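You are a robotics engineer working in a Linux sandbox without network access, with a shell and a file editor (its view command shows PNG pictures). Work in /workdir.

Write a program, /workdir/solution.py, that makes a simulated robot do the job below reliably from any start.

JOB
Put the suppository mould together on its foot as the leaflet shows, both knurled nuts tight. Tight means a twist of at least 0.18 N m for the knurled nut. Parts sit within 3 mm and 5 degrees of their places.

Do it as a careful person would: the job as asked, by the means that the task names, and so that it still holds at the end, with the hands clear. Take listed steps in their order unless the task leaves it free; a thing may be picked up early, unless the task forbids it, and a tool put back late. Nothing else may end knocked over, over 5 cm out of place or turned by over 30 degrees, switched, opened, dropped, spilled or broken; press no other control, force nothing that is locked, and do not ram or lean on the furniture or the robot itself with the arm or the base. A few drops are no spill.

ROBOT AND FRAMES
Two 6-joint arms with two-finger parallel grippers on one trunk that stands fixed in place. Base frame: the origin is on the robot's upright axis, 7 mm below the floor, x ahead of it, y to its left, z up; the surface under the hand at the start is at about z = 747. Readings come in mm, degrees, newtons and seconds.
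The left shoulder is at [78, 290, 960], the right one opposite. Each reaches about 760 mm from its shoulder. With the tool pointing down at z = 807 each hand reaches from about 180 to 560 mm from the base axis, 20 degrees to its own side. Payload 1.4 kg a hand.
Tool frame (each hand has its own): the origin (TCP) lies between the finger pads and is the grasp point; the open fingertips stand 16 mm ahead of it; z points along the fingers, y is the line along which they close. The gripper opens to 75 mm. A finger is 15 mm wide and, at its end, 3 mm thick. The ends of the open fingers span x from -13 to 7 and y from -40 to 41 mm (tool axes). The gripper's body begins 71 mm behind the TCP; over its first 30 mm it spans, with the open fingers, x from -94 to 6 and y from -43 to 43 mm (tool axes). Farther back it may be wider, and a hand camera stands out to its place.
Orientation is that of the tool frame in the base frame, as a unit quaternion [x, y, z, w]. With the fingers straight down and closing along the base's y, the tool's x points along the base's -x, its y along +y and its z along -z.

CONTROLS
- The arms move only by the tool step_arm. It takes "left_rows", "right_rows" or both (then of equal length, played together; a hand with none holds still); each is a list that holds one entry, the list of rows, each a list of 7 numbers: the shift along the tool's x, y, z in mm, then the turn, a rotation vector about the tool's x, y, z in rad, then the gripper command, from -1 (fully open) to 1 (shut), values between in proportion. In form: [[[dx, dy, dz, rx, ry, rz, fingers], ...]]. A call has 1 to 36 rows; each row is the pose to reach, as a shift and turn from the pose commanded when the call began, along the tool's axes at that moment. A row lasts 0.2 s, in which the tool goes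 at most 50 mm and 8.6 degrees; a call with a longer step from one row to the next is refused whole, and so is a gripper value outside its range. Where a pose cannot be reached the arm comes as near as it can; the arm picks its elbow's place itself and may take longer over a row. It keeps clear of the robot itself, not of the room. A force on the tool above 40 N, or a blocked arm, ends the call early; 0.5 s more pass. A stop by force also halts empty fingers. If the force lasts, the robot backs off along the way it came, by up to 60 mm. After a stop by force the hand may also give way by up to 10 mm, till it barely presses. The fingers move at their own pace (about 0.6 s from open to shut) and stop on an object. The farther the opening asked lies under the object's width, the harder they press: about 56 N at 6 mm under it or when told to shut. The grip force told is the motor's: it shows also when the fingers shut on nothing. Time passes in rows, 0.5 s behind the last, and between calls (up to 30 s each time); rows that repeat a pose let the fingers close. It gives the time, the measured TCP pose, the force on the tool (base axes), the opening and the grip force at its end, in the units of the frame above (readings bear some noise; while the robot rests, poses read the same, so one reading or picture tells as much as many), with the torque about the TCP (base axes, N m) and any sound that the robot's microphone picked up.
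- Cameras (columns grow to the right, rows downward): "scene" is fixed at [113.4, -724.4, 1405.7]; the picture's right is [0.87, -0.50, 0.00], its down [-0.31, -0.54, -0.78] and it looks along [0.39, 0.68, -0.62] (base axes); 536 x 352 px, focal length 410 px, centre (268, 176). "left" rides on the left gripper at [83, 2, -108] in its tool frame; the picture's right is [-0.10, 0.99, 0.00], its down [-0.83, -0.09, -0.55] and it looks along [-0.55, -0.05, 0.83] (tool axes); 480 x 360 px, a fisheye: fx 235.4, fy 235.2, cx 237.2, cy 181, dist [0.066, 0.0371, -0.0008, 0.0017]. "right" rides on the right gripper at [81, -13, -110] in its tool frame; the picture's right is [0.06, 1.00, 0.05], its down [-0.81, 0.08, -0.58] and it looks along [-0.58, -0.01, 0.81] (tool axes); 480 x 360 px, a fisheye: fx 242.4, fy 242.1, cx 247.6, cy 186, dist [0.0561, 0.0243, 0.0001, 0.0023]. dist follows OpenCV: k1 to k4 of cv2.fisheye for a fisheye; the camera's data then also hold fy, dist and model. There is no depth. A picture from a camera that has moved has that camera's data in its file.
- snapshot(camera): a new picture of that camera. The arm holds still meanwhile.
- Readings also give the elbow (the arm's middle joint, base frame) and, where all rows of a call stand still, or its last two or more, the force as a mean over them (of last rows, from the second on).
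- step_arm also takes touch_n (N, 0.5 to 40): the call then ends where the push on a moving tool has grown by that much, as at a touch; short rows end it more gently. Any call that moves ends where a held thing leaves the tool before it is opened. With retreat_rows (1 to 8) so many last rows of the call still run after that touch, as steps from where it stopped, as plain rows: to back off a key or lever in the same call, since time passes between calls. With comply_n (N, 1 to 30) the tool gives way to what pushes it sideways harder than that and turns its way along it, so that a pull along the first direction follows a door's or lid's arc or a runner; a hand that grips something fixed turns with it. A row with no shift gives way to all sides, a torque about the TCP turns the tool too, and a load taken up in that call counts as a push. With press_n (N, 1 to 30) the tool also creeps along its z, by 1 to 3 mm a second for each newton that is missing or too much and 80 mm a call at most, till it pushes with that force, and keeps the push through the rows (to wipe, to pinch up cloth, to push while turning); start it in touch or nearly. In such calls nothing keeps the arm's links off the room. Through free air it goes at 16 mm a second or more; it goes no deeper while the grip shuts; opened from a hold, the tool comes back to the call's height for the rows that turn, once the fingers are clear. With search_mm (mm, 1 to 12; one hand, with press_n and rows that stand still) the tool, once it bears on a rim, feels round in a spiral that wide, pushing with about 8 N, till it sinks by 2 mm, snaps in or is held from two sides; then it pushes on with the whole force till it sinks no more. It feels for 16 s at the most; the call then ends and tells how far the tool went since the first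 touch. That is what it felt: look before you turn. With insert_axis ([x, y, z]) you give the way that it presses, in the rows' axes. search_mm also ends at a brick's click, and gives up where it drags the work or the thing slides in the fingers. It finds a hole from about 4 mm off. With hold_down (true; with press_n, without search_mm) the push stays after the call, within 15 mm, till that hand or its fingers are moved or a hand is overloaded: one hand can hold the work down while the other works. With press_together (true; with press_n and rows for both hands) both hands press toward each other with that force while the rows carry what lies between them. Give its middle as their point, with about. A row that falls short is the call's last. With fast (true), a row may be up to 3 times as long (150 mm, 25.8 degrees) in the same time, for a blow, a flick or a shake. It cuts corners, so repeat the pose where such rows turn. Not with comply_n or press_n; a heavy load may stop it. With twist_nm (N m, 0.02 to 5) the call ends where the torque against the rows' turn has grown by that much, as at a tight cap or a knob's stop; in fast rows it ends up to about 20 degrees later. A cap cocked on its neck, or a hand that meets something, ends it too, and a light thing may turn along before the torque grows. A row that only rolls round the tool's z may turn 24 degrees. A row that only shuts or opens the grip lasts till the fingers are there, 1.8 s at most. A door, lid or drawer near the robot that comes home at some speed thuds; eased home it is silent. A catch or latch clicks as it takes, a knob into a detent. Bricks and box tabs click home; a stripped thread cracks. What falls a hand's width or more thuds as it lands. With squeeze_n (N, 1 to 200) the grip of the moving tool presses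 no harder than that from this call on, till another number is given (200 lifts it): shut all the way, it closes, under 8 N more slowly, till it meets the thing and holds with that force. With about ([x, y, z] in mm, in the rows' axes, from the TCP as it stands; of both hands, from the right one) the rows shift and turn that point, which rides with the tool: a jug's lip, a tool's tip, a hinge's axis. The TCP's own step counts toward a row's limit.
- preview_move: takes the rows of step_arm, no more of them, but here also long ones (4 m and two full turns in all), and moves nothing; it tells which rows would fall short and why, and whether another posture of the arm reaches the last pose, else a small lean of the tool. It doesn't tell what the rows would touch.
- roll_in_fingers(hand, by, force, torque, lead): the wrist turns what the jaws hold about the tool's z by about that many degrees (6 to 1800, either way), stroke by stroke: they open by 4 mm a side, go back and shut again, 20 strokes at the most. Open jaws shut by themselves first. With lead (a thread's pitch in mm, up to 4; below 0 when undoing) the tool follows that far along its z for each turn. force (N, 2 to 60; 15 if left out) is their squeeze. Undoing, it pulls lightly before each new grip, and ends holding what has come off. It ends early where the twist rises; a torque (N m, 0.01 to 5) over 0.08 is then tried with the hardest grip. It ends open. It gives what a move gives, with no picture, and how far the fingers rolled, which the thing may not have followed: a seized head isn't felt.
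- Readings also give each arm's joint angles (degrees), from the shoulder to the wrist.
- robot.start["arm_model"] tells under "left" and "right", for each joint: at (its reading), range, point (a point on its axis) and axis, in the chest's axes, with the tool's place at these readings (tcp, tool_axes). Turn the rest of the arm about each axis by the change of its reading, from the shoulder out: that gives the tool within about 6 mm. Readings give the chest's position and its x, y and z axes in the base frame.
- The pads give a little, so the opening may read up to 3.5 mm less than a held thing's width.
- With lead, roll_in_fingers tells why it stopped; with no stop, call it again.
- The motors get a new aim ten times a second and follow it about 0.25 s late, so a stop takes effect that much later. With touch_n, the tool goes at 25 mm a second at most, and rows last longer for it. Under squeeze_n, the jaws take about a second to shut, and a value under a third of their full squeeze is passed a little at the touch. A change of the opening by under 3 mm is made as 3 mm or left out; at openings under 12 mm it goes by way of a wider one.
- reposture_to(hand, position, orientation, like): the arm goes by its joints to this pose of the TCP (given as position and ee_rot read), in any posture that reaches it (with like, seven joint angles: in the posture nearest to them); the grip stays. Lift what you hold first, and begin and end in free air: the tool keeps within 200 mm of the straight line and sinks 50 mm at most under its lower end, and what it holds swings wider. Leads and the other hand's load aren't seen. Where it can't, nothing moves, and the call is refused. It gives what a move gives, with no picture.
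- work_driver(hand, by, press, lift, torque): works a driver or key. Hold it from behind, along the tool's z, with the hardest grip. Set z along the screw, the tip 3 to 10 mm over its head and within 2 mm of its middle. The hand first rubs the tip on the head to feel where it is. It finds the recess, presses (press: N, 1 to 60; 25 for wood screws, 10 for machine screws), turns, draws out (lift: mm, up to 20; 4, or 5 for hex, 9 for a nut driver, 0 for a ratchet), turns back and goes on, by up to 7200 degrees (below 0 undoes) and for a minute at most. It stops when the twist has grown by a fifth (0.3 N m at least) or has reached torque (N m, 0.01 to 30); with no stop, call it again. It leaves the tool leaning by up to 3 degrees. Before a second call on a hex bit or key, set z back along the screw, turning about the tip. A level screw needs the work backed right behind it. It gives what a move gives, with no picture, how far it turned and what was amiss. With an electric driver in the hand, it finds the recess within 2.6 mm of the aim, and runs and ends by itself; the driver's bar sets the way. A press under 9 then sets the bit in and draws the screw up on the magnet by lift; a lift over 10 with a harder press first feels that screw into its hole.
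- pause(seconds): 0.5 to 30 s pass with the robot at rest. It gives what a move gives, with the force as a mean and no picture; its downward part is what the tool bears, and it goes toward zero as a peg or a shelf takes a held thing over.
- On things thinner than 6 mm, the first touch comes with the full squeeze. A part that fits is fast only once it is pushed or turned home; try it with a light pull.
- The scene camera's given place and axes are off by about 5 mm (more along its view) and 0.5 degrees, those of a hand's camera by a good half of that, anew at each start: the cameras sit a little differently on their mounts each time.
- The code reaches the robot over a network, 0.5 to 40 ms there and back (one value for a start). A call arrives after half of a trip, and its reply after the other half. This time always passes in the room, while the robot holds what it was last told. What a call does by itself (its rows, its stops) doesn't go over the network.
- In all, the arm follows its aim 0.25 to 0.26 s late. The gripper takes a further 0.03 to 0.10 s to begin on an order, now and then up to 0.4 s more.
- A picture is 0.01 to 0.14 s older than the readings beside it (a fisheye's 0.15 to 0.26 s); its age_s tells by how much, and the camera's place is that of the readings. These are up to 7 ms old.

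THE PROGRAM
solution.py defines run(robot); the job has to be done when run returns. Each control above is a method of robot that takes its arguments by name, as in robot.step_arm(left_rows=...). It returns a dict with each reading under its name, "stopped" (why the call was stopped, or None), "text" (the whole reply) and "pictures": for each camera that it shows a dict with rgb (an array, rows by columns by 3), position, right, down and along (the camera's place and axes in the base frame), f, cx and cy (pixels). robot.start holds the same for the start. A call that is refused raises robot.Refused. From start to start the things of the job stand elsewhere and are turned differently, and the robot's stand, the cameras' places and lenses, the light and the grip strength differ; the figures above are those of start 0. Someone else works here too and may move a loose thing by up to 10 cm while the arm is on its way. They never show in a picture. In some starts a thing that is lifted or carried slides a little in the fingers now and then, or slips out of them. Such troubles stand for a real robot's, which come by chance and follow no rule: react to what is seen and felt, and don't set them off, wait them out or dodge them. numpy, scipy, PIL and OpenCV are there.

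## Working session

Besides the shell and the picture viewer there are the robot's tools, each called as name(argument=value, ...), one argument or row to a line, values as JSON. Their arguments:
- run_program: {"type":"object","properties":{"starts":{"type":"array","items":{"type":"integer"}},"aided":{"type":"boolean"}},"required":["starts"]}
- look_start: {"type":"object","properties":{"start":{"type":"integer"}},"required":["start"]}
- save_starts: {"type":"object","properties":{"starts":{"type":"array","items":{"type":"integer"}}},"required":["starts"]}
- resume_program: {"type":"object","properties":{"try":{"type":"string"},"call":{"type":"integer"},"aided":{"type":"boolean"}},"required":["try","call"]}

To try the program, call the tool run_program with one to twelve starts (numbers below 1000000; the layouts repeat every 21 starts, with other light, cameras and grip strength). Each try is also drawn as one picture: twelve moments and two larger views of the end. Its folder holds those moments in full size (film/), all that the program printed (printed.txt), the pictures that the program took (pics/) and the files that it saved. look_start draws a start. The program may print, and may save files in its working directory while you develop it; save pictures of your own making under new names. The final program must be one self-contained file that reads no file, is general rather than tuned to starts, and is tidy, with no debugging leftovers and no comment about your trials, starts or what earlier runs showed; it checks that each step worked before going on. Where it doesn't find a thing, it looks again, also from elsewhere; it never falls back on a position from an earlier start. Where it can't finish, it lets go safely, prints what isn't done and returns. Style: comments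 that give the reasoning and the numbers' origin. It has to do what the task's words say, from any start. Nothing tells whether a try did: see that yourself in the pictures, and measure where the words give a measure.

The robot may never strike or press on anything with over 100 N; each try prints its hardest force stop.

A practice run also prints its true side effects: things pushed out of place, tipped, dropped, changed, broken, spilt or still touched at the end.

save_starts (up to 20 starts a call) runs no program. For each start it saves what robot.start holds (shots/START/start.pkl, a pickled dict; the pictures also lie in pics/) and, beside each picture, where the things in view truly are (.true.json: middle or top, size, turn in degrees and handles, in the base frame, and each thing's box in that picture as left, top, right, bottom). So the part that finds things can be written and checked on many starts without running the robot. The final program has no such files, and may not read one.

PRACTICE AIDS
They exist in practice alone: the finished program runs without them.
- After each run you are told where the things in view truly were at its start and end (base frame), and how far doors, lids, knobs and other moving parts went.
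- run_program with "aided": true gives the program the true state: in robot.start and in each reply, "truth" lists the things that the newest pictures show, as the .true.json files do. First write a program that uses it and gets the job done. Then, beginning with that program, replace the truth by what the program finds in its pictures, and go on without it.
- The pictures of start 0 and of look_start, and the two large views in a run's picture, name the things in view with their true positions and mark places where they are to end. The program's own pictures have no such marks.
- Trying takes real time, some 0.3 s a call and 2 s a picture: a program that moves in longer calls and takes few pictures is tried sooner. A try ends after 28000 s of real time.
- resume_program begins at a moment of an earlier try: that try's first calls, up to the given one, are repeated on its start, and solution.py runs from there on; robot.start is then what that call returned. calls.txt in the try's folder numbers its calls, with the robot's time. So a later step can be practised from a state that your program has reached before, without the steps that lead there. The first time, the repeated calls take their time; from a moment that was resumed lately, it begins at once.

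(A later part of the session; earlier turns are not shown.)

```bash
cd /workdir && cat src/f_world.py src/g_arms.py
```

```text
# ----------------------------------------------------------------------------------------------
# What is where: one Kalman filter over the parts' poses and the errors in the arms' readings
# ----------------------------------------------------------------------------------------------

# An arm's hidden errors (degrees, mm): mean and spread over many bundle adjustments of its pictures.
ARM_ERRORS = {"zero": ([0] * 6, [.4, .7, .6, 2.0, 1.6, 2.0]),          # the joints' zero points
              "stand": ([0, 0, 0, 0, -.5, 0], [8, 3, 3, .3, .5, .3]),  # shift and turn of the shoulder
              "mount": ([0] * 6, [2.8, 2.8, 2.8, .3, .3, .3]),         # shift and turn of the camera
              "drift": ([0] * 6, [.18, .1, .1, .15, .15, .15])}        # backlash and flex; they change as the arm moves
MIDPLANE = shift([0, .5, 0])            # the fingers meet half a millimetre beside the TCP


class Part:
    """One thing of the kit. Its pose T is relative to its holder: "table", a hand or the foot; None if lost."""

    def __init__(self, kind, slot):
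        self.kind, self.name, self.slot = kind, kind.name, slot
        self.holder, self.T, self.grip = None, np.eye(4), None


class World:
    def __init__(self, arms):
        self.arms = arms
        self.x, self.spread = np.zeros(0), np.zeros(0)
        self.scale_slot, self.table_slot = self.reserve([1.0], [.04]), self.reserve([741.0], [7.0])
        self.arm_slots = {hand: {name: self.reserve(*e) for name, e in ARM_ERRORS.items()} for hand in SIDE}
        self.parts = [Part(kind, self.reserve([0] * 6, [0] * 6)) for kind in KINDS.values() for _ in range(kind.count)]
        self.P = np.diag(self.spread ** 2)
        self.foot = self.parts[0]
        self.state = arms.state()
        self.mounts = {}
        for hand in SIDE:
            picture = arms.robot.start["pictures"][hand]
            axes = Rotation.from_matrix(np.c_[picture["right"], picture["down"], picture["along"]]).as_matrix()
            self.mounts[hand] = inv(reading(arms.robot.start, hand) @ MIDPLANE) @ pose(axes, picture["position"])

    def reserve(self, mean, spread):
        self.x, self.spread = np.r_[self.x, mean], np.r_[self.spread, spread]
        return np.arange(len(self.x) - len(mean), len(self.x))

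    def named(self, name):
        return [part for part in self.parts if part.name == name]

    @property
    def scale(self):
        return self.x[self.scale_slot[0]]

    @property
    def table(self):
        return self.x[self.table_slot[0]]

    # ---- frames ------------------------------------------------------------------------------

    def error(self, hand, name):
        return self.x[self.arm_slots[hand][name]]

    def stand(self, hand):
        e = self.error(hand, "stand")
        return shift(e[:3]) @ turned_about(rot(np.radians(e[3:])), SHOULDER[hand])

    def joint_error(self, hand):
        return self.error(hand, "zero") + self.error(hand, "drift")

    def tool(self, hand, q=None):
        """Where the tool truly is, now or at the joint readings q."""
        q = self.state[hand].q if q is None else q
        return self.stand(hand) @ forward(hand, q + self.joint_error(hand)) @ MIDPLANE

    def posture(self, hand, T):
        """The joint readings at which the tool truly is at T; None beyond the arm's length."""
        q = joints(hand, inv(self.stand(hand)) @ T @ inv(MIDPLANE))
        return None if q is None else q - self.joint_error(hand)

    def camera(self, hand):
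        e = self.error(hand, "mount")
        return self.tool(hand) @ nudged(self.mounts[hand], np.r_[e[:3], np.radians(e[3:])])

    def frame(self, holder):
        if isinstance(holder, Part):
            return self.frame(holder.holder) @ nudged(holder.T, self.x[holder.slot])
        return shift(self.table * Z) if holder == "table" else self.tool(holder)

    def hull(self, part, T=None):
        return apply(self.frame(part) if T is None else T, part.kind.hull * self.scale)

    def middle(self, part):
        return apply(self.frame(part), part.kind.middle * self.scale)

    def mould(self):
        return [part for part in self.parts if self.foot in (part, part.holder)]

    def distance(self, part, points):
        return part.kind.shape.distance(apply(inv(self.frame(part)), points) / self.scale) * self.scale

    def slots_of(self, holder):
        if isinstance(holder, Part):
            return np.r_[holder.slot, self.slots_of(holder.holder)]
        return self.table_slot if holder == "table" else np.concatenate(list(self.arm_slots[holder].values()))

    def sensitivity(self, frame, holder):
        """How frame(holder) shifts and turns with each entry of the state."""
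        T, J = frame(holder), np.zeros((6, len(self.x)))
        for i in self.slots_of(holder):
            self.x[i] += 1e-4
            J[:, i] = gap(frame(holder), T) / 1e-4
            self.x[i] -= 1e-4
        return J

    # ---- changes -----------------------------------------------------------------------------

    def follow(self, state):
        """Takes over the arms' readings. What is known of the drift fades over some 15 degrees of motion."""
        for hand in SIDE:
            moved, slot = norm(state[hand].q - self.state[hand].q), self.arm_slots[hand]["drift"]
            kept = np.exp(-moved / 15 - .1 * min(moved, 1))
            self.x[slot] *= kept
            self.P[slot] *= kept
            self.P[:, slot] *= kept
            self.P[slot, slot] += (1 - kept ** 2) * self.spread[slot] ** 2
        self.state = state

    def put(self, part, holder, T, mm, degrees, pivot=None):
        """Notes that a part is now held by holder at about T (base frame)."""
        part.holder, part.T, self.x[part.slot] = holder, inv(self.frame(holder)) @ T, 0
        self.P[part.slot], self.P[:, part.slot] = 0, 0
        self.doubt(part, mm, degrees, pivot)

    def doubt(self, part, mm, degrees, pivot=None):
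        """Notes that a part may have shifted and turned so much, along and about its holder's axes."""
        pivot = apply(part.T, part.kind.middle) if pivot is None else pivot
        spread = np.diag(np.r_[np.broadcast_to(mm, 3), np.radians(np.broadcast_to(degrees, 3))])
        spread[:3, 3:] = np.cross(spread[3:, 3:], part.T[:3, 3] - pivot).T
        self.P[np.ix_(part.slot, part.slot)] += spread @ spread.T

    def lay(self, part, T, mm, degrees):
        """Notes that a part lies on the table at about T, in the nearest of the ways in which it can lie."""
        kind = part.kind
        way = kind.ways[kind.way(T)]
        level = 2 if abs(way[2, 2]) < .9 else 0
        R = rz(heading(T[:3, level]) - heading(way[:3, level])) @ way[:3, :3]
        origin = apply(T, kind.middle * self.scale) - R @ kind.middle * self.scale
        self.put(part, "table", pose(R, [*origin[:2], self.table + way[2, 3] * self.scale]),
                 [mm, mm, .15], [.05, .05, degrees if kind.period(way) > 1 else 0])

    def lose(self, part):
        """Notes that a part is gone. Its pose still tells where to begin the search."""
        part.T, part.holder = inv(self.frame("table")) @ self.frame(part), None

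    def unsettle(self, part, mm, degrees):
        """Notes that a part may have slid so far on whatever it lies on."""
        self.doubt(part, [mm, mm, 0], [0, 0, degrees if part.kind.period(part.T) > 1 else 0])

    # ---- looking -----------------------------------------------------------------------------

    def others(self, part):
        return [(p.kind.shape, self.frame(p)) for p in self.parts if p.holder and p is not part]

    def relative(self, view, holder):
        """How a frame as seen from the view's camera, and the scale, change with each entry of the state."""
        G = np.vstack([self.sensitivity(self.frame, holder) - view.sensitivity, np.eye(len(self.x))[self.scale_slot]])
        G[:3] -= np.cross(view.sensitivity[3:].T, self.frame(holder)[:3, 3] - view.eye).T
        return G

    def absorb(self, fit):
        PG = self.P @ fit.G.T
        gain = PG @ np.linalg.inv(np.eye(7) + fit.information @ fit.G @ PG)
        self.x += gain @ fit.pull
        self.P -= gain @ fit.information @ PG.T
        self.P = (self.P + self.P.T) / 2
        self.fold()

    def fold(self):
        for part in self.parts:
            part.T, self.x[part.slot] = nudged(part.T, self.x[part.slot]), 0

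    def examine(self, view, part, reach=25):
        """The fit of a part where it is believed to be, with a verdict from 0 to 1 on whether it is there."""
        view.camera = self.camera(view.hand)
        others, G = self.others(part), self.relative(view, part)
        fit = view.fit(part.kind.shape, self.frame(part), self.scale, G @ self.P @ G.T, others, reach)
        if fit:
            likeness = view.likeness(part.kind, fit.T, fit.scale, others)
            fit.G, fit.verdict = G, fit.support * ramp(likeness, .1, .6) * ramp(fit.surprise, 12, 6)
        return fit

    def view(self, hand, picture):
        view = View(picture, hand, self.state)
        self.stage(view)
        for h, arm in self.state.items():
            hulls = finger_hulls(arm.opening) + HAND_BODY + (HAND_CAMERA if h != hand else [])
            view.cover([apply(self.tool(h), hull) for hull in hulls], 3)
        return view

    def stage(self, view):
        self.follow(view.state)
        view.camera, view.sensitivity = self.camera(view.hand), self.sensitivity(self.camera, view.hand)

    def measure_mount(self, hand, picture):
        """The open fingers are in every picture, and they tell how the camera sits on its bracket."""
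        view = View(picture, hand, self.state)
        self.stage(view)
        G = self.relative(view, hand)
        G[6] = 0                # the fingers do not share the kit's scale
        fit = view.fit(FingerOutline(self.state[hand].opening), self.tool(hand), 1.0, G @ self.P @ G.T)
        fit.G = G
        if fit.support > .5:
            self.absorb(fit)
        return fit.support > .5

    def track(self, view):
        """Refines all that the view shows. view.seen gets the parts found in their places, view.missed
        those that should have been. The clearest fits go first and narrow the search for the rest."""
        self.stage(view)
        view.seen, fits = {}, {}
        for needed in (.88, .72):
            for part in self.parts:
                if part.holder and part not in view.seen:
                    fit = fits[part] = self.examine(view, part)
                    if fit and fit.verdict > needed - .15 * (part.holder in SIDE) and (fit.share > .3 or fit.size > 40):
                        self.absorb(fit)
                        view.seen[part] = fit
        view.camera = self.camera(view.hand)
        view.missed = [part for part, fit in fits.items() if fit and part not in view.seen and fit.share > .5]
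        view.fits = fits  #DEV

    def vacated(self, view, part):
        """Whether the view shows plain mat where the part was."""
        points = apply(self.frame(part), next(iter(part.kind.probes.values())) * self.scale)
        return np.mean(np.prod(view.colour("mat", points), 0)) > .5

    def sightings(self, view, part):
        """The good fits of a lost part anywhere on the table, away from the parts that are known."""
        self.stage(view)
        kind, found = part.kind, []
        step = 3 if kind.round else 5
        spots = np.mgrid[130:830:step, -760:620:step, 0:1].reshape(3, -1).T + self.table * Z
        spots = spots[norm(spots - view.eye) < 600]
        for other in self.parts:
            if other.holder and other.holder not in SIDE:
                near = np.flatnonzero(abs(spots[:, 1] - self.frame(other)[1, 3]) < other.kind.radius + 15)
                spots = np.delete(spots, near[self.distance(other, spots[near] + 8 * Z) < 5], 0)
        for way in kind.ways:
            for T in view.candidates(kind, way, spots, self.scale):
                self.lay(part, T, 100, 20)
                fit = self.examine(view, part, reach=8)
                part.holder = None
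                if fit and fit.verdict > .75 and (fit.share > .7 or fit.share > .4 and fit.size > 50):
                    fit.view, fit.camera = view, view.camera
                    fit.merit = fit.size * (fit.verdict - .7) * (1.5 if way is kind.ways[0] else 1)
                    found.append(fit)
        return found

    def discover(self, views, parts):
        """Looks for lost parts in these views; the clearest sighting of each counts."""
        for name in KINDS:
            lost = [part for part in parts if part.name == name and not part.holder]
            found = [fit for view in views for fit in self.sightings(view, lost[0])] if lost else []
            while lost and found:
                best = max(found, key=lambda fit: fit.merit)
                middle = apply(best.T, KINDS[name].middle)
                found = [fit for fit in found if norm(apply(fit.T, KINDS[name].middle) - middle) > 22]
                part = min(lost, key=lambda p: norm(p.T[:2, 3] - best.T[:2, 3]))
                self.stage(best.view)
                self.lay(part, best.T, 100, 20)
                fit = self.examine(best.view, part, reach=8)
                if fit and fit.verdict > .72:
                    self.absorb(fit)
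                    best.view.seen[part] = fit
                    lost.remove(part)
                else:
                    part.holder = None

    def calibrate(self, views):
        """The first estimate. The readings are degrees off, too far for the filter to begin from, so the
        large parts are found in each view by itself, and the arms' errors are adjusted till the views agree."""
        seen = []
        for part in self.parts[:4]:
            fits = [max(found, key=lambda fit: fit.merit) for view in views if (found := self.sightings(view, part))]
            groups = [[f for f in fits if norm(f.T[:3, 3] - fit.T[:3, 3]) < 70] for fit in fits]
            group = max(groups, key=lambda g: sum(fit.merit for fit in g), default=[])
            seen += [(part, fit) for fit in sorted(group, key=lambda fit: fit.merit)]
        for part, fit in seen:
            self.lay(part, fit.T, 100, 20)
        free = np.flatnonzero(np.diag(self.P))
        drift = np.concatenate([slots["drift"] for slots in self.arm_slots.values()])
        prior, mean = np.linalg.inv(self.P[np.ix_(free, free)]), self.x[free]
        for tolerance in (3000, 1000, 300, 100, 30, 20):
            H, b = prior.copy(), prior @ (mean - self.x[free])
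            for part, fit in seen:
                self.stage(fit.view)
                T, G = fit.view.camera @ inv(fit.camera) @ fit.T, self.relative(fit.view, part)
                if T[:3, 0] @ self.frame(part)[:3, 0] < 0:
                    T = T @ pose(rz(180))
                error = np.r_[gap(T, self.frame(part)), fit.scale - self.scale]
                turn = block_diag(*[fit.view.camera[:3, :3] @ fit.camera[:3, :3].T] * 2, 1)
                W = turn @ fit.information @ turn.T
                W = np.linalg.solve(np.eye(7) + W @ (G[:, drift] * self.spread[drift] ** 2) @ G[:, drift].T, W)
                W /= 1 + error @ W @ error / tolerance
                G[:, drift] = 0
                H += G[:, free].T @ W @ G[:, free]
                b += G[:, free].T @ W @ error
            self.x[free] += np.linalg.solve(H, b)
        # The same pictures go through the filter next, so most of the certainty is given back.
        self.P[np.ix_(free, free)] = np.linalg.inv(prior + (H - prior) / 20)
        self.fold()


# ----------------------------------------------------------------------------------------------
# Driving the arms, in joint angles as the motors read them
# ----------------------------------------------------------------------------------------------

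# A few degrees inside the joints' ranges, and short of a straight elbow.
LOWEST, HIGHEST = np.array([-100, -20, 30, -84, 12, -113]), np.array([100, 112, 158, 84, 168, 113])
STIFFNESS = np.array([80, 80, 80, 10, 10, 10])      # N m/rad, from the force readings against the lag
FRICTION = np.array([.3, 1, .5, .55, .5, .5])       # degrees that a command may differ before the joint follows


class Mishap(Exception):
    """A step did not go as planned. The job looks again and goes on from what it finds."""


def leeway(q):
    return -np.inf if q is None else np.minimum(q - LOWEST, HIGHEST - q).min()


def lead(hand, q, force):
    """How far the command has to lie beyond the joints for the tool to exert this force."""
    T = forward(hand, q)
    metres_per_rad = np.degrees([forward(hand, q + d)[:3, 3] - T[:3, 3] for d in np.eye(6) / 1000])
    return np.degrees(metres_per_rad @ force / STIFFNESS)


def shaken(a, b, size=2.0, rows=6, fade=18):
    """From a to b in so many rows, with a shake that then fades out. Friction alone would leave the
    tool up to a centimetre off its command; after this it is within about half a millimetre."""
    i = np.arange(rows + fade + 1)
    swing = size * ramp(i, rows + fade, rows) * np.cos(2 * np.pi * i / 3)
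    return b + np.outer(ramp(i, rows, 0), a - b) + np.outer(swing, FRICTION * [1, 1, -1, 1, 1, 1])


def eased(a, b):
    """A move between two postures that starts and ends gently."""
    t = np.linspace(0, 1, 4 + int(norm(b - a) / 4))[1:]
    return a + np.outer(t * t * (3 - 2 * t), b - a)


class Arms:
    """Rows count from the pose last commanded, which no reading tells, so it is kept here as aim."""

    def __init__(self, robot):
        self.robot, self.reply = robot, robot.start
        self.aim = {hand: self.q(hand) for hand in SIDE}
        self.aim_known = {hand: False for hand in SIDE}
        self.opening = {hand: FULLY_OPEN for hand in SIDE}

    def q(self, hand):
        return joints(hand, reading(self.reply, hand))

    def state(self):
        return {hand: SimpleNamespace(q=self.q(hand), opening=self.reply[hand + "_opening"]) for hand in SIDE}

    def steps(self, hand, a, b, pace):
        """The way from a to b in steps that step_arm takes (50 mm, 8.6 degrees; more in fast rows)."""
        d = gap(forward(hand, b), forward(hand, a)) / pace
        if norm(d[:3]) < 48 and norm(d[3:]) < np.radians(8.3) and abs(b - a).max() < 9 * pace:
            return [b]
        return self.steps(hand, a, (a + b) / 2, pace) + self.steps(hand, (a + b) / 2, b, pace)

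    def play(self, hand, path, **options):
        """Commands these postures one after the other. Gives the reason if the robot stops early."""
        path = np.vstack([self.aim[hand], np.clip(path, LOWEST - 3.5, HIGHEST + 3.5)])
        path = [q for a, b in zip(path, path[1:]) for q in self.steps(hand, a, b, 1 + options.get("fast", 0))]
        fingers = float(1 - 2 * self.opening[hand] / FULLY_OPEN)
        for first in range(0, len(path), 36):
            chunk, back = path[first:first + 36], inv(forward(hand, self.aim[hand]))
            rows = [gap(back @ forward(hand, q), np.eye(4)).tolist() + [fingers] for q in chunk]
            self.reply = self.robot.step_arm(**{hand + "_rows": [rows]}, **options)
            if self.arrived(hand, chunk[-1]):
                continue
            return self.reply["stopped"]
        return None

    def arrived(self, hand, q):
        """After a stop the robot's command is about where the tool stands."""
        if self.reply["stopped"]:
            q, self.aim_known[hand] = self.q(hand), False
        self.aim[hand] = q
        return not self.reply["stopped"]

    def reposture(self, hand, q):
        """The one absolute move, which also makes the aim known."""
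        T, mirror = forward(hand, q), -SIDE[hand]
        like = [mirror * q[0], q[1], 0, q[2], q[3], 90 + mirror * (q[4] - 90), mirror * q[5]]
        self.reply = self.robot.reposture_to(hand=hand, position=T[:3, 3].tolist(), like=[float(a) for a in like],
                                             orientation=Rotation.from_matrix(T[:3, :3]).as_quat().tolist())
        self.aim_known[hand] = self.arrived(hand, q)
```

```bash
cd /workdir && cat src/h_space.py src/i_mover.py
```

```text
# ----------------------------------------------------------------------------------------------
# Room to move in
# ----------------------------------------------------------------------------------------------

CELL = 10
PLATFORM = (172, 435, 895)      # front, sides and top of the robot's own platform
HAND_POINTS = np.vstack(HAND_BODY + HAND_CAMERA)


class Space:
    """Whatever is not of the kit (leaflet, bottle, boxes) is mapped without being recognised: a point
    is free if some view looks through it onto the mat or a known part, and so is all above it."""

    def __init__(self, world):
        self.world = world
        self.cells = np.moveaxis(np.mgrid[0:1000:CELL, -900:900:CELL, 0:400:CELL], 0, -1).astype(float)
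        # What has not been seen counts as tall, but not near the shoulders, where the hands start.
        reach = np.min([norm(self.cells[:, :, 0, :2] - shoulder[:2]) for shoulder in SHOULDER.values()], 0)
        self.heights = np.where(reach < 400, 45.0, 240.0)
        self.field = None

    def carve(self, views):
        world = self.world
        for view in views:
            free = cv2.medianBlur((view.colours["mat"] > .5).astype(np.uint8), 5)
            for part in world.parts:
                hull = world.hull(part) if part.holder == "table" else None
                if hull is not None and (unit(hull - view.eye) @ view.camera[:3, 2] > .1).all():
                    outline = cv2.convexHull(np.round(view.project(hull)).astype(np.int32))
                    cv2.fillConvexPoly(free, outline, 1)
                    cv2.polylines(free, [outline], True, 1, 7)
            free = cv2.erode(free * view.clear, np.ones((3, 3)))
            for height in (130, 80, 45, 20, 0):
                seen = sample(free, view.project(self.cells[:, :, 0] + (world.table + height) * Z)) > .5
                self.heights[seen] = np.minimum(self.heights[seen], height)
        x, y, z = np.moveaxis(self.cells, -1, 0)
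        taken = (z < self.heights[..., None]) | (x < PLATFORM[0]) & (abs(y) < PLATFORM[1]) & (z + world.table < PLATFORM[2])
        self.field = (ndimage.distance_transform_edt(~taken) - .5) * CELL

    def fixed(self, points):
        """The distance of each point from what is not of the kit."""
        cells = (points - self.cells[0, 0, 0] - self.world.table * Z) / CELL
        return ndimage.map_coordinates(self.field, cells.T, order=1, mode="nearest")

    def room(self, points, ignore=(), enough=30.0):
        """The least distance of the points from everything but the table and the ignored parts."""
        world = self.world
        least = min(enough, self.fixed(points).min())
        points = points[points[:, 2] < world.table + 100 + least]
        for part in world.parts:
            if part.holder and part.holder not in SIDE and part not in ignore and least > 0:
                origin = (part if part.holder == "table" else world.foot).T[:2, 3]
                radius = (part if part.holder == "table" else world.foot).kind.radius
                near = points[norm(points[:, :2] - origin) < radius * world.scale + least]
                if len(near):
                    least = min(least, world.distance(part, near).min())
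        return least

    def hand_room(self, T, opening, touched=(), gone=()):
        """The room round a hand. Its fingers may be at the table and at the touched parts."""
        body = apply(T, HAND_POINTS)
        least = self.room(body, gone, min(20.0, body[:, 2].min() - self.world.table))
        return self.room(apply(T, finger_points(round(opening))), [*touched, *gone], least)

    def strain(self, hand, T, opening, touched=(), gone=(), rise=45):
        """How awkward it is to come down to T from so much higher: 0 if easy, infinite if impossible."""
        margin = leeway(self.world.posture(hand, T))
        if margin > 0:
            margin = min(margin, leeway(self.world.posture(hand, shift(rise * Z) @ T)) + 2)
        room = self.hand_room(T, opening, touched, gone) if margin > 0 else 0
        return ramp(margin, 15, 0) + 2 * ramp(room, 14, 2) ** 2 if room > 2 else np.inf


# ----------------------------------------------------------------------------------------------
# Moving and looking, in true poses
# ----------------------------------------------------------------------------------------------

PARKED = {hand: np.array([35 * side, 4, 100, 74, 90, 0]) for hand, side in SIDE.items()}
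DROOP = np.array([0, .25, .1, 0, 0, 0])     # where an empty arm comes to rest beyond its command
# Where each camera looks at the bench from: the wrist's bearing (inward) and distance, the hand's
# turn, the TCP's height and the tool's lean. They keep short of the tall things at the back.
LOOKOUTS = [(10, 300, 0, 930, 10), (50, 340, 0, 930, 10), (45, 450, -90, 950, 8), (15, 450, -90, 950, 8),
            (-15, 420, -80, 975, 0), (-35, 420, 80, 975, 8), (-5, 450, 90, 950, 0), (25, 450, 90, 950, 8)]


def lookout(hand, bearing, distance, turn, height, lean):
    inward = -SIDE[hand]
    R = rz(inward * (bearing + turn)) @ ry(lean) @ DOWN
    wrist = SHOULDER[hand] * [1, 1, 0] + rz(inward * bearing) @ [distance, 0, height + WRIST_TO_TCP[2]]
    return joints(hand, pose(R, wrist + R @ WRIST_TO_TCP))


class Mover:
    def __init__(self, robot):
        self.robot, self.arms = robot, Arms(robot)
        self.world = World(self.arms)
        self.space = Space(self.world)
        self.trim = {hand: np.zeros(6) for hand in SIDE}
        self.searches = 0

    def load(self, hand):
        return next((part for part in self.world.parts if part.holder == hand), None)

    # ---- moving ------------------------------------------------------------------------------

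    def move(self, hand, path, force=0 * Z, **options):
        """Takes the joints along path while the tool bears its load and exerts force. The last posture
        is repeated, as the next picture will be a quarter of a second old."""
        if self.load(hand):
            force = force + WEIGHTS[self.load(hand).name] * self.world.scale ** 3 * Z
        path = [q + lead(hand, q, force) + self.trim[hand] - DROOP for q in path]
        self.command(hand, path + 2 * path[-1:], **options)

    def command(self, hand, path, **options):
        stopped = self.arms.play(hand, path, **options)
        self.world.follow(self.arms.state())
        if stopped:
            raise Mishap(f"the {hand} arm stopped: {stopped}")

    def posture(self, hand, T):
        q = self.world.posture(hand, T)
        if leeway(q) < -3:
            raise Mishap(f"the {hand} arm does not reach")
        return q

    def straight(self, hand, T, step=5.0):
        """The postures along a straight line to T, each led by the friction of the joints that move."""
        start = self.world.tool(hand)
        d = gap(T, start)
        rows = 2 + int(max(norm(d[:3]) / step, np.degrees(norm(d[3:])) / 4))
        path = np.array([self.posture(hand, nudged(start, d * t)) for t in np.linspace(0, 1, rows + 1)])
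        return path[1:] + .8 * FRICTION * np.tanh(np.diff(path, axis=0) * rows / .15)

    def glide(self, hand, T, step=5.0, force=0 * Z):
        self.move(hand, self.straight(hand, T, step), force)

    def settle(self, hand, T, within=1.0, tries=4, size=2.0):
        """Brings the tool to T in free air, shaking out the friction and trimming off what remains."""
        for _ in range(tries):
            self.move(hand, shaken(self.arms.q(hand), self.posture(hand, T), size))
            d, lag = gap(T, self.world.tool(hand)), self.posture(hand, T) - self.arms.q(hand)
            note("  settle", d[:3], np.degrees(d[3:]), "lag", lag)  #DEV
            if norm(d * [1, 1, .35, 40, 40, 60]) < within:
                return
            self.trim[hand] += lag * (.4 + .6 * ramp(abs(lag), .15, .4))

    def fingers(self, hand, opening, squeeze=None):
        self.arms.opening[hand] = opening
        self.command(hand, [self.arms.aim[hand]] * 2, **({"squeeze_n": squeeze} if squeeze else {}))
        return self.world.state[hand].opening

    def outline(self, hand):
        """Points of the hand and its load, in the tool frame."""
        part = self.load(hand)
        fingers = [finger_points(round(o)) for o in (self.arms.opening[hand], self.world.state[hand].opening)]
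        return np.vstack([HAND_POINTS, *fingers] + ([apply(part.T, part.kind.hull * self.world.scale)] if part else []))

    def route(self, hand, a, b):
        """Postures to pass between a and b: none if the way is free, else higher ones, else nearer ones."""
        world, points = self.world, self.outline(hand)

        def height(q):
            return apply(world.tool(hand, q), points)[:, 2].min() - world.table

        def room(q):
            return self.space.room(apply(world.tool(hand, q), points), enough=min(25.0, height(q)))

        def raised(q, level):
            while height(q) < level and q[1] > LOWEST[1]:
                q = np.minimum(q + [0, -1, 0, 1, 0, 0], HIGHEST)
            return q

        def drawn_in(q):
            return np.r_[q[0], PARKED[hand][1:5], q[5]]

        routes = [[a, b]] + [[a, raised(a, level), raised(b, level), b] for level in (60, 110, 160)]
        routes.append(routes[-1][:2] + [drawn_in(a), drawn_in(b)] + routes[-1][2:])
        wanted, rooms = min(22.0, room(a), room(b)) - 1, []
        for stops in routes:
            rooms.append(min(room(q) for u, v in zip(stops, stops[1:]) for q in np.linspace(u, v, 2 + int(norm(v - u) / 2))))
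            if rooms[-1] > wanted:
                return stops
        if max(rooms) < min(4.0, wanted):
            raise Mishap(f"no free way for the {hand} arm")
        return routes[np.argmax(rooms)]

    def travel(self, hand, q, opening=None):
        """Goes through free air to a posture. The other arm makes room first."""
        other = "left" if hand == "right" else "right"
        if q is not PARKED[hand] and abs(self.arms.q(other) - PARKED[other]).max() > 8:
            self.travel(other, PARKED[other])
        if not self.arms.aim_known[hand]:
            self.arms.reposture(hand, self.arms.aim[hand])
        if opening is not None:
            self.arms.opening[hand] = opening
        self.trim[hand] = np.zeros(6)
        stops = self.route(hand, self.arms.q(hand), q)
        self.move(hand, np.vstack([eased(u, v) for u, v in zip(stops, stops[1:])]))

    # ---- looking -----------------------------------------------------------------------------

    def picture(self, hand):
        return self.robot.snapshot(camera=hand)["pictures"][hand]

    def look(self, hand):
        world = self.world
        view = world.view(hand, self.picture(hand))
        keep(self, view)  #DEV
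        world.track(view)
        record(self, view)  #DEV
        for part in view.missed:
            if part.holder == "table" and world.vacated(view, part):
                world.lose(part)
        return view

    def survey(self):
        """Looks at the whole bench with both hands, which also calibrates the arms."""
        world, views = self.world, []
        for hand in SIDE:
            world.measure_mount(hand, self.robot.start["pictures"][hand])
        for hand in SIDE:
            self.arms.reposture(hand, PARKED[hand])
        for hand in SIDE:
            for place in LOOKOUTS:
                self.move(hand, eased(self.arms.q(hand), lookout(hand, *place)))
                if self.arms.opening[hand]:
                    world.measure_mount(hand, self.picture(hand))
                    self.fingers(hand, 0)
                views.append(world.view(hand, self.picture(hand)))
            self.move(hand, eased(self.arms.q(hand), PARKED[hand]))
        world.calibrate(views)
        for view in views:
            world.track(view)
        world.discover(views, world.parts)
        for view in views:
            world.track(view)
        self.space.carve(views)
        world.follow(self.arms.state())

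    def seek(self, part):
        """Looks for a lost part, first from the lookouts that face where it was. Each search looks from slightly other places."""
        world = self.world
        note("seek", part.name, part.T[:3, 3])  #DEV
        self.searches += 1
        vary = np.sin(self.searches * np.array([1, 2, 3, 4, 5])) * [8, 10, 10, 0, 0] - [0, 10, 0, 0, 0]
        posts = [(hand, lookout(hand, *(place + vary))) for hand in SIDE for place in LOOKOUTS]

        def aside(post):
            camera = world.tool(*post) @ world.mounts[post[0]]
            return norm(camera[:2, 3] + 80 * camera[:2, 2] - part.T[:2, 3])

        for hand, q in sorted(posts, key=aside):
            self.travel(hand, np.clip(q, LOWEST, HIGHEST), 0)
            world.discover([self.look(hand)], [part])
            if part.holder:
                note("  found", part.T[:3, 3], part.kind.way(part.T))  #DEV
                return True
        return False
```

```bash
cd /workdir && cat src/j_grips.py src/k_handle.py
```

```text
# ----------------------------------------------------------------------------------------------
# Planning: which hand takes a part how, where it changes grips, and how far things are drawn near
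# ----------------------------------------------------------------------------------------------

PAD = np.array([2.0, 0.0, 11.0])        # the middle of the last centimetre of the pads, which does the holding
FLOAT = 1.5                             # how far the fingertips stay above what a part lies on
# Per kind: the height of the point to hold, the widths along its y and x there (None: too wide),
# the height for the fingertips when it stands upright, and the squeeze.
HANDLES = {**{name: (0, (44, None), FLOAT, 200) for name in PLATES},
           "lid": (20, (11, 30), 12.5, 15),             # thin plastic, by its knob
           "nut": (23, (28.3, None), 17.0, 200),        # by the flange, above the head of the pin beside it
           "guide pin": (44.8, (15.8, None), FLOAT, 200)}
UPRIGHT_REACH = 450.0       # from a shoulder: the hand can point straight down there at any turn of the wrist
LEANING_REACH = 715.0
PULL = 40.0                 # the length of one pull, after which the thing is looked at again


@functools.cache
def grips(kind, way, scale):
    """The ways to take a part that lies in that way; T is the tool's pose in the part's frame. A lean gives
    reach: up to 41 degrees before the camera is at the table, 30 the other way before the body is."""
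    height, widths, lowest, squeeze = HANDLES[kind.name]
    lying = pose(kind.ways[way][:3, :3], kind.ways[way][:3, 3] * scale)
    turns = range(0, 360, 20 if kind.period(lying) == 1 else 90 if widths[1] else 180)
    skews = (0, -35, 35) if kind.name == "guide pin" and way == 0 else (0,)     # its head is about as long as wide
    found = []
    for turn, skew, lean in itertools.product(turns, skews, (0, 10, 20, 30, 36, 41, -15, -30)):
        R = rz(turn + skew) @ ry(-lean) @ DOWN
        p = apply(lying, height * scale * Z) - R @ PAD
        p[2] = (lowest * scale if lying[2, 2] > .9 else FLOAT) + abs(lean) / 25 - (finger_points(0) @ R[2]).min()
        width = scale * widths[1 if widths[1] and turn % 180 else 0]
        found.append(SimpleNamespace(T=inv(lying) @ pose(R, p), lean=lean, skew=skew, width=width, squeeze=squeeze))
    return found


def reach(points, hands=SIDE):
    """The distance from the nearest of these shoulders."""
    return np.min([norm(np.asarray(points)[..., :2] - SHOULDER[hand][:2]) for hand in hands], 0)


def cheapest(plans):
    return min((plan for plan in plans if plan and plan.cost < np.inf), key=lambda plan: plan.cost, default=None)


def longest_stroke(holds):
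    """Of holds all round a nut, anticlockwise, the one from which the hand can turn it farthest."""
    costs = np.array([hold.cost for hold in holds])
    for i, hold in enumerate(holds):
        onward = list(itertools.takewhile(np.isfinite, np.roll(costs[::-1], i + 1)))
        hold.span = 360 / len(holds) * (len(onward) - 1)
        hold.cost = np.mean(onward) + 400 / hold.span if hold.span >= 100 else np.inf
    return cheapest(holds)


def dragged(kind, T, point, way):
    """Where a thing on the mat ends up when a point of it is moved by way. In trial pulls its friction
    acted as if spread over 0.8 of its half-length."""
    for _ in range(4):
        r = T[:3, :3] @ point * [1, 1, 0]
        turn = (r[0] * way[1] - r[1] * way[0]) / 4 / ((.8 * kind.hull[:, 0].max()) ** 2 + r @ r)
        T = shift(way / 4) @ turned_about(rz(np.degrees(turn)), T[:3, 3] + r) @ T
    return T


class Planner:
    def __init__(self, world, space):
        self.world, self.space = world, space

    def choices(self, kind, way):
        return itertools.product(SIDE, grips(kind, way, round(self.world.scale, 2)))

    def hold(self, part, T, hand, grip, touched=(), rise=45):
        """The plan to have the hand round a part that is at T, opened less wide where room is short."""
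        for spare, doubt in ((18, 0), (9, 1)):
            cost = self.space.strain(hand, T @ grip.T, grip.width + spare, touched, [part], rise) + doubt
            if cost < np.inf:
                break
        cost += abs(grip.lean) / 60 + abs(grip.skew) / 12
        return SimpleNamespace(cost=cost, hand=hand, grip=grip, opening=grip.width + spare, T=T)

    def holds(self, part, T=None):
        if part.holder in SIDE:
            return [SimpleNamespace(cost=0, hand=part.holder, grip=SimpleNamespace(**{**vars(part.grip), "T": inv(part.T)}))]
        T = self.world.frame(part) if T is None else T
        found = [self.hold(part, T, hand, grip) for hand, grip in self.choices(part.kind, part.kind.way(T))]
        return sorted((hold for hold in found if hold.cost < np.inf), key=lambda hold: hold.cost)

    def fittings(self, part, seat):
        """For each grip with which a part that lay in the usual way can be brought to its seat, the best plan for that."""
        world, found = self.world, []
        rise = max(35.0, STUD_TOP * world.scale + 25 - seat[2, 3])
        seats = [world.frame(world.foot) @ seat @ pose(rz(turn)) for turn in range(0, 360, 20 if part.kind.round else 180)]
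        for hand, grip in self.choices(part.kind, 0):
            # A nut is turned by the wrist. A pin is held with its tip towards the camera, and as nearly
            # along the fingers as it can be picked up.
            if part.name == "nut" and grip.lean or part.name == "guide pin" and (grip.T[2, 0] > 0 or grip.lean > -30 or grip.skew):
                continue
            holds = [self.hold(part, T, hand, grip, world.mould(), rise) for T in seats]
            found.append(longest_stroke(holds) if part.name == "nut" else cheapest(holds))
        return sorted(filter(None, found), key=lambda hold: hold.cost)

    def carry(self, part, T, puts):
        """The best plan to take a part at T for one of these puts."""
        takes = [self.hold(part, T, put.hand, put.grip) for put in puts] if part.kind.way(T) == 0 else []
        return cheapest(SimpleNamespace(cost=take.cost + put.cost, take=take, put=put) for take, put in zip(takes, puts))

    def relay(self, part, fittings, keep_off=()):
        """The plan to put a part down in a free place from which one of the fittings can be done, or
        failing that in one within easy reach."""
        world, kind = self.world, part.kind
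        takes = self.holds(part)
        takes = [take for hand in SIDE for take in [t for t in takes if t.hand == hand][:5]]
        if not takes:
            return None
        spots = np.mgrid[220:560:20, -700:700:20, 0:1].reshape(3, -1).T + world.table * Z
        crowd = np.vstack([world.hull(p)[::3] for p in world.parts if p.holder and p is not part] + list(keep_off))
        free = np.minimum(norm(spots[:, None, :2] - crowd[:, :2]).min(1), self.space.fixed(spots))
        unease = sum(abs(reach(spots, {plan.hand for plan in plans}) - 380) / 100 for plans in (takes, fittings or takes))
        unease += 2 * ramp(free, 80, 25) + norm(spots - world.middle(part)) / 1000 + 100 * (free < 25)
        best = None
        for tried in range(40):
            spot = spots[unease.argmin()]
            unease[norm(spots - spot) < 35] = np.inf
            for way, turn in itertools.product({0, kind.way(part.T)}, range(0, 360, 30)):
                T = pose(rz(turn), spot) @ pose(kind.ways[way][:3, :3], kind.ways[way][:3, 3] * world.scale)
                T = shift(-T[:3, :3] @ kind.middle * [1, 1, 0]) @ T
                hull = world.hull(part, T)
                room = min([self.space.room(hull, [part])] + [norm(hull[:, None, :2] - off[:, :2]).min() for off in keep_off])
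                puts = [self.hold(part, T, take.hand, take.grip) for take in takes] if room > 14 else []
                plan = cheapest(SimpleNamespace(cost=take.cost + put.cost, take=take, put=put) for take, put in zip(takes, puts))
                if plan:
                    onward = self.carry(part, T, fittings[:8])
                    plan.cost += 2 * ramp(room, 30, 14) + (onward.cost if onward else 10 * bool(fittings) + tried / 10)
                    best = cheapest([best, plan])
            if best and best.cost < takes[0].cost + 1 + tried / 5:
                break
        return best

    def hindrance(self, part):
        """A loose neighbour that leaves the fingers no room at a part."""
        for other in self.world.parts:
            if other.holder == "table" and other.name in HANDLES and other is not part:
                other.holder = None
                freed = self.holds(part)
                other.holder = "table"
                if freed and self.holds(other):
                    return other
        return None

    # ---- dragging ----------------------------------------------------------------------------

    def pulls(self, part, T):
        """The points by which a thing can be moved, each with a way: the foot by a stud in any direction,
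        a plate by pushing square on a long side."""
        scale = self.world.scale
        if part is self.world.foot:
            return [(scale * np.array([x, 0, 40]), PULL * rz(turn)[:, 0]) for x in (-STUD_X, STUD_X) for turn in range(0, 360, 30)]
        return [(scale * np.array([x, 22 * side, PLATES[part.name]]), -PULL * side * T[:3, 1])
                for x in (-75, -40, 0, 40, 75) for side in (-1, 1)]

    def grapple(self, part, point, way):
        """The best plan for one pull: the stud deep between the fingers, or the shut fingertips behind the plate."""
        world, plans = self.world, []
        at = apply(world.frame(part), point)
        for hand, lean, turn in itertools.product(SIDE, (0, 15, 28, 36, 42, 47, 52), (0, -15, 15, -30, 30, -50, 50, -85, 85)):
            if reach(at, [hand]) > LEANING_REACH:
                continue
            outward = rz(heading(at - SHOULDER[hand]))
            if part is world.foot:
                R, opening, run_up = outward @ rz(turn) @ ry(-lean) @ DOWN, 26, 0
                T = pose(R, at + 4 * R[:, 0])
            else:
                R, opening, run_up = outward @ ry(-lean) @ DOWN @ rz(turn), 0, 3
                T = pose(R, at - R @ FINGERTIP - 6 * Z - run_up * unit(way))
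                while run_up < 40 and world.distance(part, apply(T, finger_points(0))).min() < 2.5:
                    T, run_up = shift(-unit(way)) @ T, run_up + 1
            cost = self.space.strain(hand, T, opening, [part]) + lean / 60 + run_up / 20
            if cost < np.inf and run_up < 40:
                cost += self.space.strain(hand, shift(way + run_up * unit(way)) @ T, opening, gone=[part])
                plans.append(SimpleNamespace(cost=cost, hand=hand, T=inv(world.frame(part)) @ T, opening=opening,
                                             point=point, way=way, run_up=run_up))
        return cheapest(plans)

    def shortfall(self, part, T):
        """By about how many mm a thing at T is too far away to be worked on."""
        if part is self.world.foot:
            return np.maximum(reach(apply(T, np.outer([-1, 0, 1], STUD_X * self.world.scale * X))) - UPRIGHT_REACH, 0) @ [1, .3, 1]
        tools = [(hand, T @ grip.T) for hand, grip in self.choices(part.kind, 0) if grip.lean in (0, 30)]
        return max(0, min(reach(apply(U, -WRIST_TO_TCP), [hand]) - WRIST * U[:2, 2] @ unit(U[:2, 3] - SHOULDER[hand][:2])
                          for hand, U in tools) - UPRIGHT_REACH - WRIST_TO_TCP[0])

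    def drag(self, part):
        """A* search for the pulls that bring a thing within reach. Gives the first pull, with the loose
        parts that have to be moved out of the way and the ground that all the pulls will sweep."""
        world = self.world
        others = [p for p in world.parts if p.holder == "table" and p is not part]
        hulls = [world.hull(p) for p in others]
        crowd, firsts = np.vstack(hulls), np.cumsum([0] + [len(hull) for hull in hulls[:-1]])
        half = part.kind.hull.max(0)[:2] * world.scale
        movable = functools.cache(lambda p: p.name in HANDLES and bool(self.holds(p)))

        def gaps(T):
            return np.minimum.reduceat(norm(np.maximum(abs(apply(inv(T), crowd)[:, :2]) - half, 0)), firsts)

        start, count, done = world.frame(part), itertools.count(), set()
        least, least_fixed = np.minimum(gaps(start) - 1, 14), min(self.space.fixed(world.hull(part)).min() - 1, 14)
        queue = [(0, next(count), 0, [start], None, frozenset())]
        while queue and len(done) < 2500:
            _, _, cost, poses, first, cleared = heapq.heappop(queue)
            T = poses[-1]
            key = (*np.round(T[:2, 3] / 12), round(heading(T[:3, 0]) / 7))
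            if key in done:
                continue
            done.add(key)
            if first and self.shortfall(part, T) == 0 and (part is world.foot or self.holds(part, T)):
                first.cleared, first.swept = cleared, np.vstack([world.hull(part, U)[::3] for U in poses])
                return first
            for point, way in self.pulls(part, T):
                U = dragged(part.kind, T, point, way)
                hit = {p for p, near in zip(others, gaps(U) < least) if near} - cleared
                if reach(apply(T, point)) > LEANING_REACH or not all(map(movable, hit)):
                    continue
                pull = first or self.grapple(part, point, way)
                if pull and self.space.fixed(world.hull(part, U)).min() > least_fixed:
                    total = cost + 1 + len(hit) + (0 if first else pull.cost / 5)
                    ahead = self.shortfall(part, U) / (1.2 * PULL) + (part is world.foot) * ramp(angle(inv(start) @ U), 25, 45)
                    heapq.heappush(queue, (total + ahead, next(count), total, poses + [U], pull, cleared | hit))
        return None


# ----------------------------------------------------------------------------------------------
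# Handling parts on the table
# ----------------------------------------------------------------------------------------------

class Handler(Mover):
    def behold(self, hand, part):
        if part not in self.look(hand).seen:
            raise Mishap(f"the {part.name} is not where it was")

    def reach_for(self, hand, part, T, opening):
        """Brings the open hand to the pose T in the part's frame, looking twice on the way down."""
        world = self.world
        self.travel(hand, self.posture(hand, shift(45 * Z) @ world.frame(part) @ T), opening)
        world.unsettle(part, 1.0, 1.0)
        self.behold(hand, part)
        self.settle(hand, shift(25 * Z) @ world.frame(part) @ T, within=2.5)
        self.behold(hand, part)
        self.glide(hand, shift(3 * Z) @ world.frame(part) @ T)
        self.settle(hand, world.frame(part) @ T, within=1.2, tries=3, size=1.5)

    def lift(self, hand, height=45):
        self.glide(hand, shift(height * Z) @ self.world.tool(hand))

    def grasp(self, hand, part, grip):
        opening = self.fingers(hand, 0, grip.squeeze)
        note("  shut", opening, grip.width)  #DEV
        if not -5 < opening - grip.width < 3 + abs(grip.skew) / 8:
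            raise Mishap(f"the {part.name} is not between the fingers")

    def release(self, hand, opening):
        """Lets go. The joints are commanded to where they are, or the hand would spring away."""
        self.trim[hand] = np.zeros(6)
        self.command(hand, [self.arms.q(hand) - DROOP])
        self.fingers(hand, min(opening, FULLY_OPEN))

    def pick(self, part, take):
        world, hand, grip = self.world, take.hand, take.grip
        note("pick", hand, part.name, grip.lean, grip.skew)  #DEV
        self.reach_for(hand, part, grip.T, take.opening)
        self.grasp(hand, part, grip)
        world.unsettle(part, 1.0, 2.0 + abs(grip.skew) / 2)
        self.look(hand)
        # The pads centre the part and square it up; where it sits between them was just seen.
        d = gap(inv(world.tool(hand)) @ world.frame(part), inv(grip.T))
        note("  in hand", d[:3], np.degrees(d[3:]))  #DEV
        held = nudged(inv(grip.T), d if grip.skew else d * [1, 0, 1, 0, 1, 0])
        world.put(part, hand, world.tool(hand) @ held, [.6, .3, .6], [.5, 1.0, .3], PAD)
        part.grip = grip
        self.lift(hand)
        self.look(hand)

    def lower(self, part, T, push=0.0, size=2.0):
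        """Lowers a held part to T with a fading shake and bears down on it. Where nothing holds it up, it
        sinks some 4 mm more for each newton. Gives how far above T it ends."""
        hand = part.holder
        self.move(hand, shaken(self.arms.q(hand), self.posture(hand, T @ inv(part.T)), size), -push * Z)
        d = gap(self.world.frame(part), T)
        note("  lower", d[:3], np.degrees(d[3:]), self.arms.reply[hand + "_ft_force"])  #DEV
        return d[2]

    def set_down(self, part, put):
        world, hand = self.world, put.hand
        note("set down", part.name, put.T[:3, 3])  #DEV
        tool = put.T @ put.grip.T
        self.travel(hand, self.posture(hand, shift(45 * Z) @ tool))
        self.look(hand)
        T = tool @ part.T
        T = shift((world.table - world.hull(part, T)[:, 2].min()) * Z) @ T
        self.glide(hand, shift(10 * Z) @ T @ inv(part.T))
        self.lower(part, T, 1.0, 1.2)
        self.release(hand, put.opening)
        world.lay(part, world.frame(part), 1.5, 4)
        self.lift(hand)
        self.behold(hand, part)

    def haul(self, hand, way, force):
        """Drags what the hand has hold of by the vector way. The arm is so soft that it has to lead by
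        centimetres, so the pull is adjusted stage by stage to how far it has stayed behind."""
        start, stages = self.world.tool(hand), 1 + int(norm(way) / 14)
        self.trim[hand] = np.zeros(6)
        for stage in range(1, stages + 7):
            goal = shift(way * min(stage / stages, 1)) @ start
            self.move(hand, shaken(self.arms.q(hand), self.posture(hand, goal), 1.0, 3, 6), force)
            lag = gap(goal, self.world.tool(hand))[:3]
            note("  haul", force, lag)  #DEV
            if stage >= stages and lag @ unit(way) < 6:
                break
            force = force + .1 * np.clip(lag, -15, 15) * [1, 1, 0]
        return gap(self.world.tool(hand), start)[:3] * [1, 1, 0]

    def pull(self, part, plan):
        world, hand = self.world, plan.hand
        note("pull", hand, part.name, plan.point, plan.way, "lean", angle_between(plan.T[:3, 2], -Z), plan.run_up)  #DEV
        self.reach_for(hand, part, plan.T, plan.opening)
        if part is world.foot and not 4 < self.fingers(hand, 0, 200) < 11:
            raise Mishap("the stud is not between the fingers")
        # The foot takes about 10 N lengthwise and half that when one end swings; a fingertip has to bear down on a plate.
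        T, along = world.frame(part), unit(plan.way)
        force = (5 + 4 * (along @ T[:3, 0]) ** 2) * along - Z if part is world.foot else 3 * along - 2.5 * Z
        moved = self.haul(hand, plan.way + plan.run_up * along, force) - plan.run_up * along
        world.lay(part, dragged(part.kind, T, plan.point, moved), 3 + plan.run_up / 3, 1)
        world.doubt(part, 0, [0, 0, 6], apply(part.T, plan.point))
        T = world.frame(part)  #DEV
        self.release(hand, plan.opening)
        self.lift(hand)
        self.behold(hand, part)
        note("  moved", moved, "surprise", gap(world.frame(part), T)[[0, 1, 5]] * [1, 1, 57])  #DEV
```

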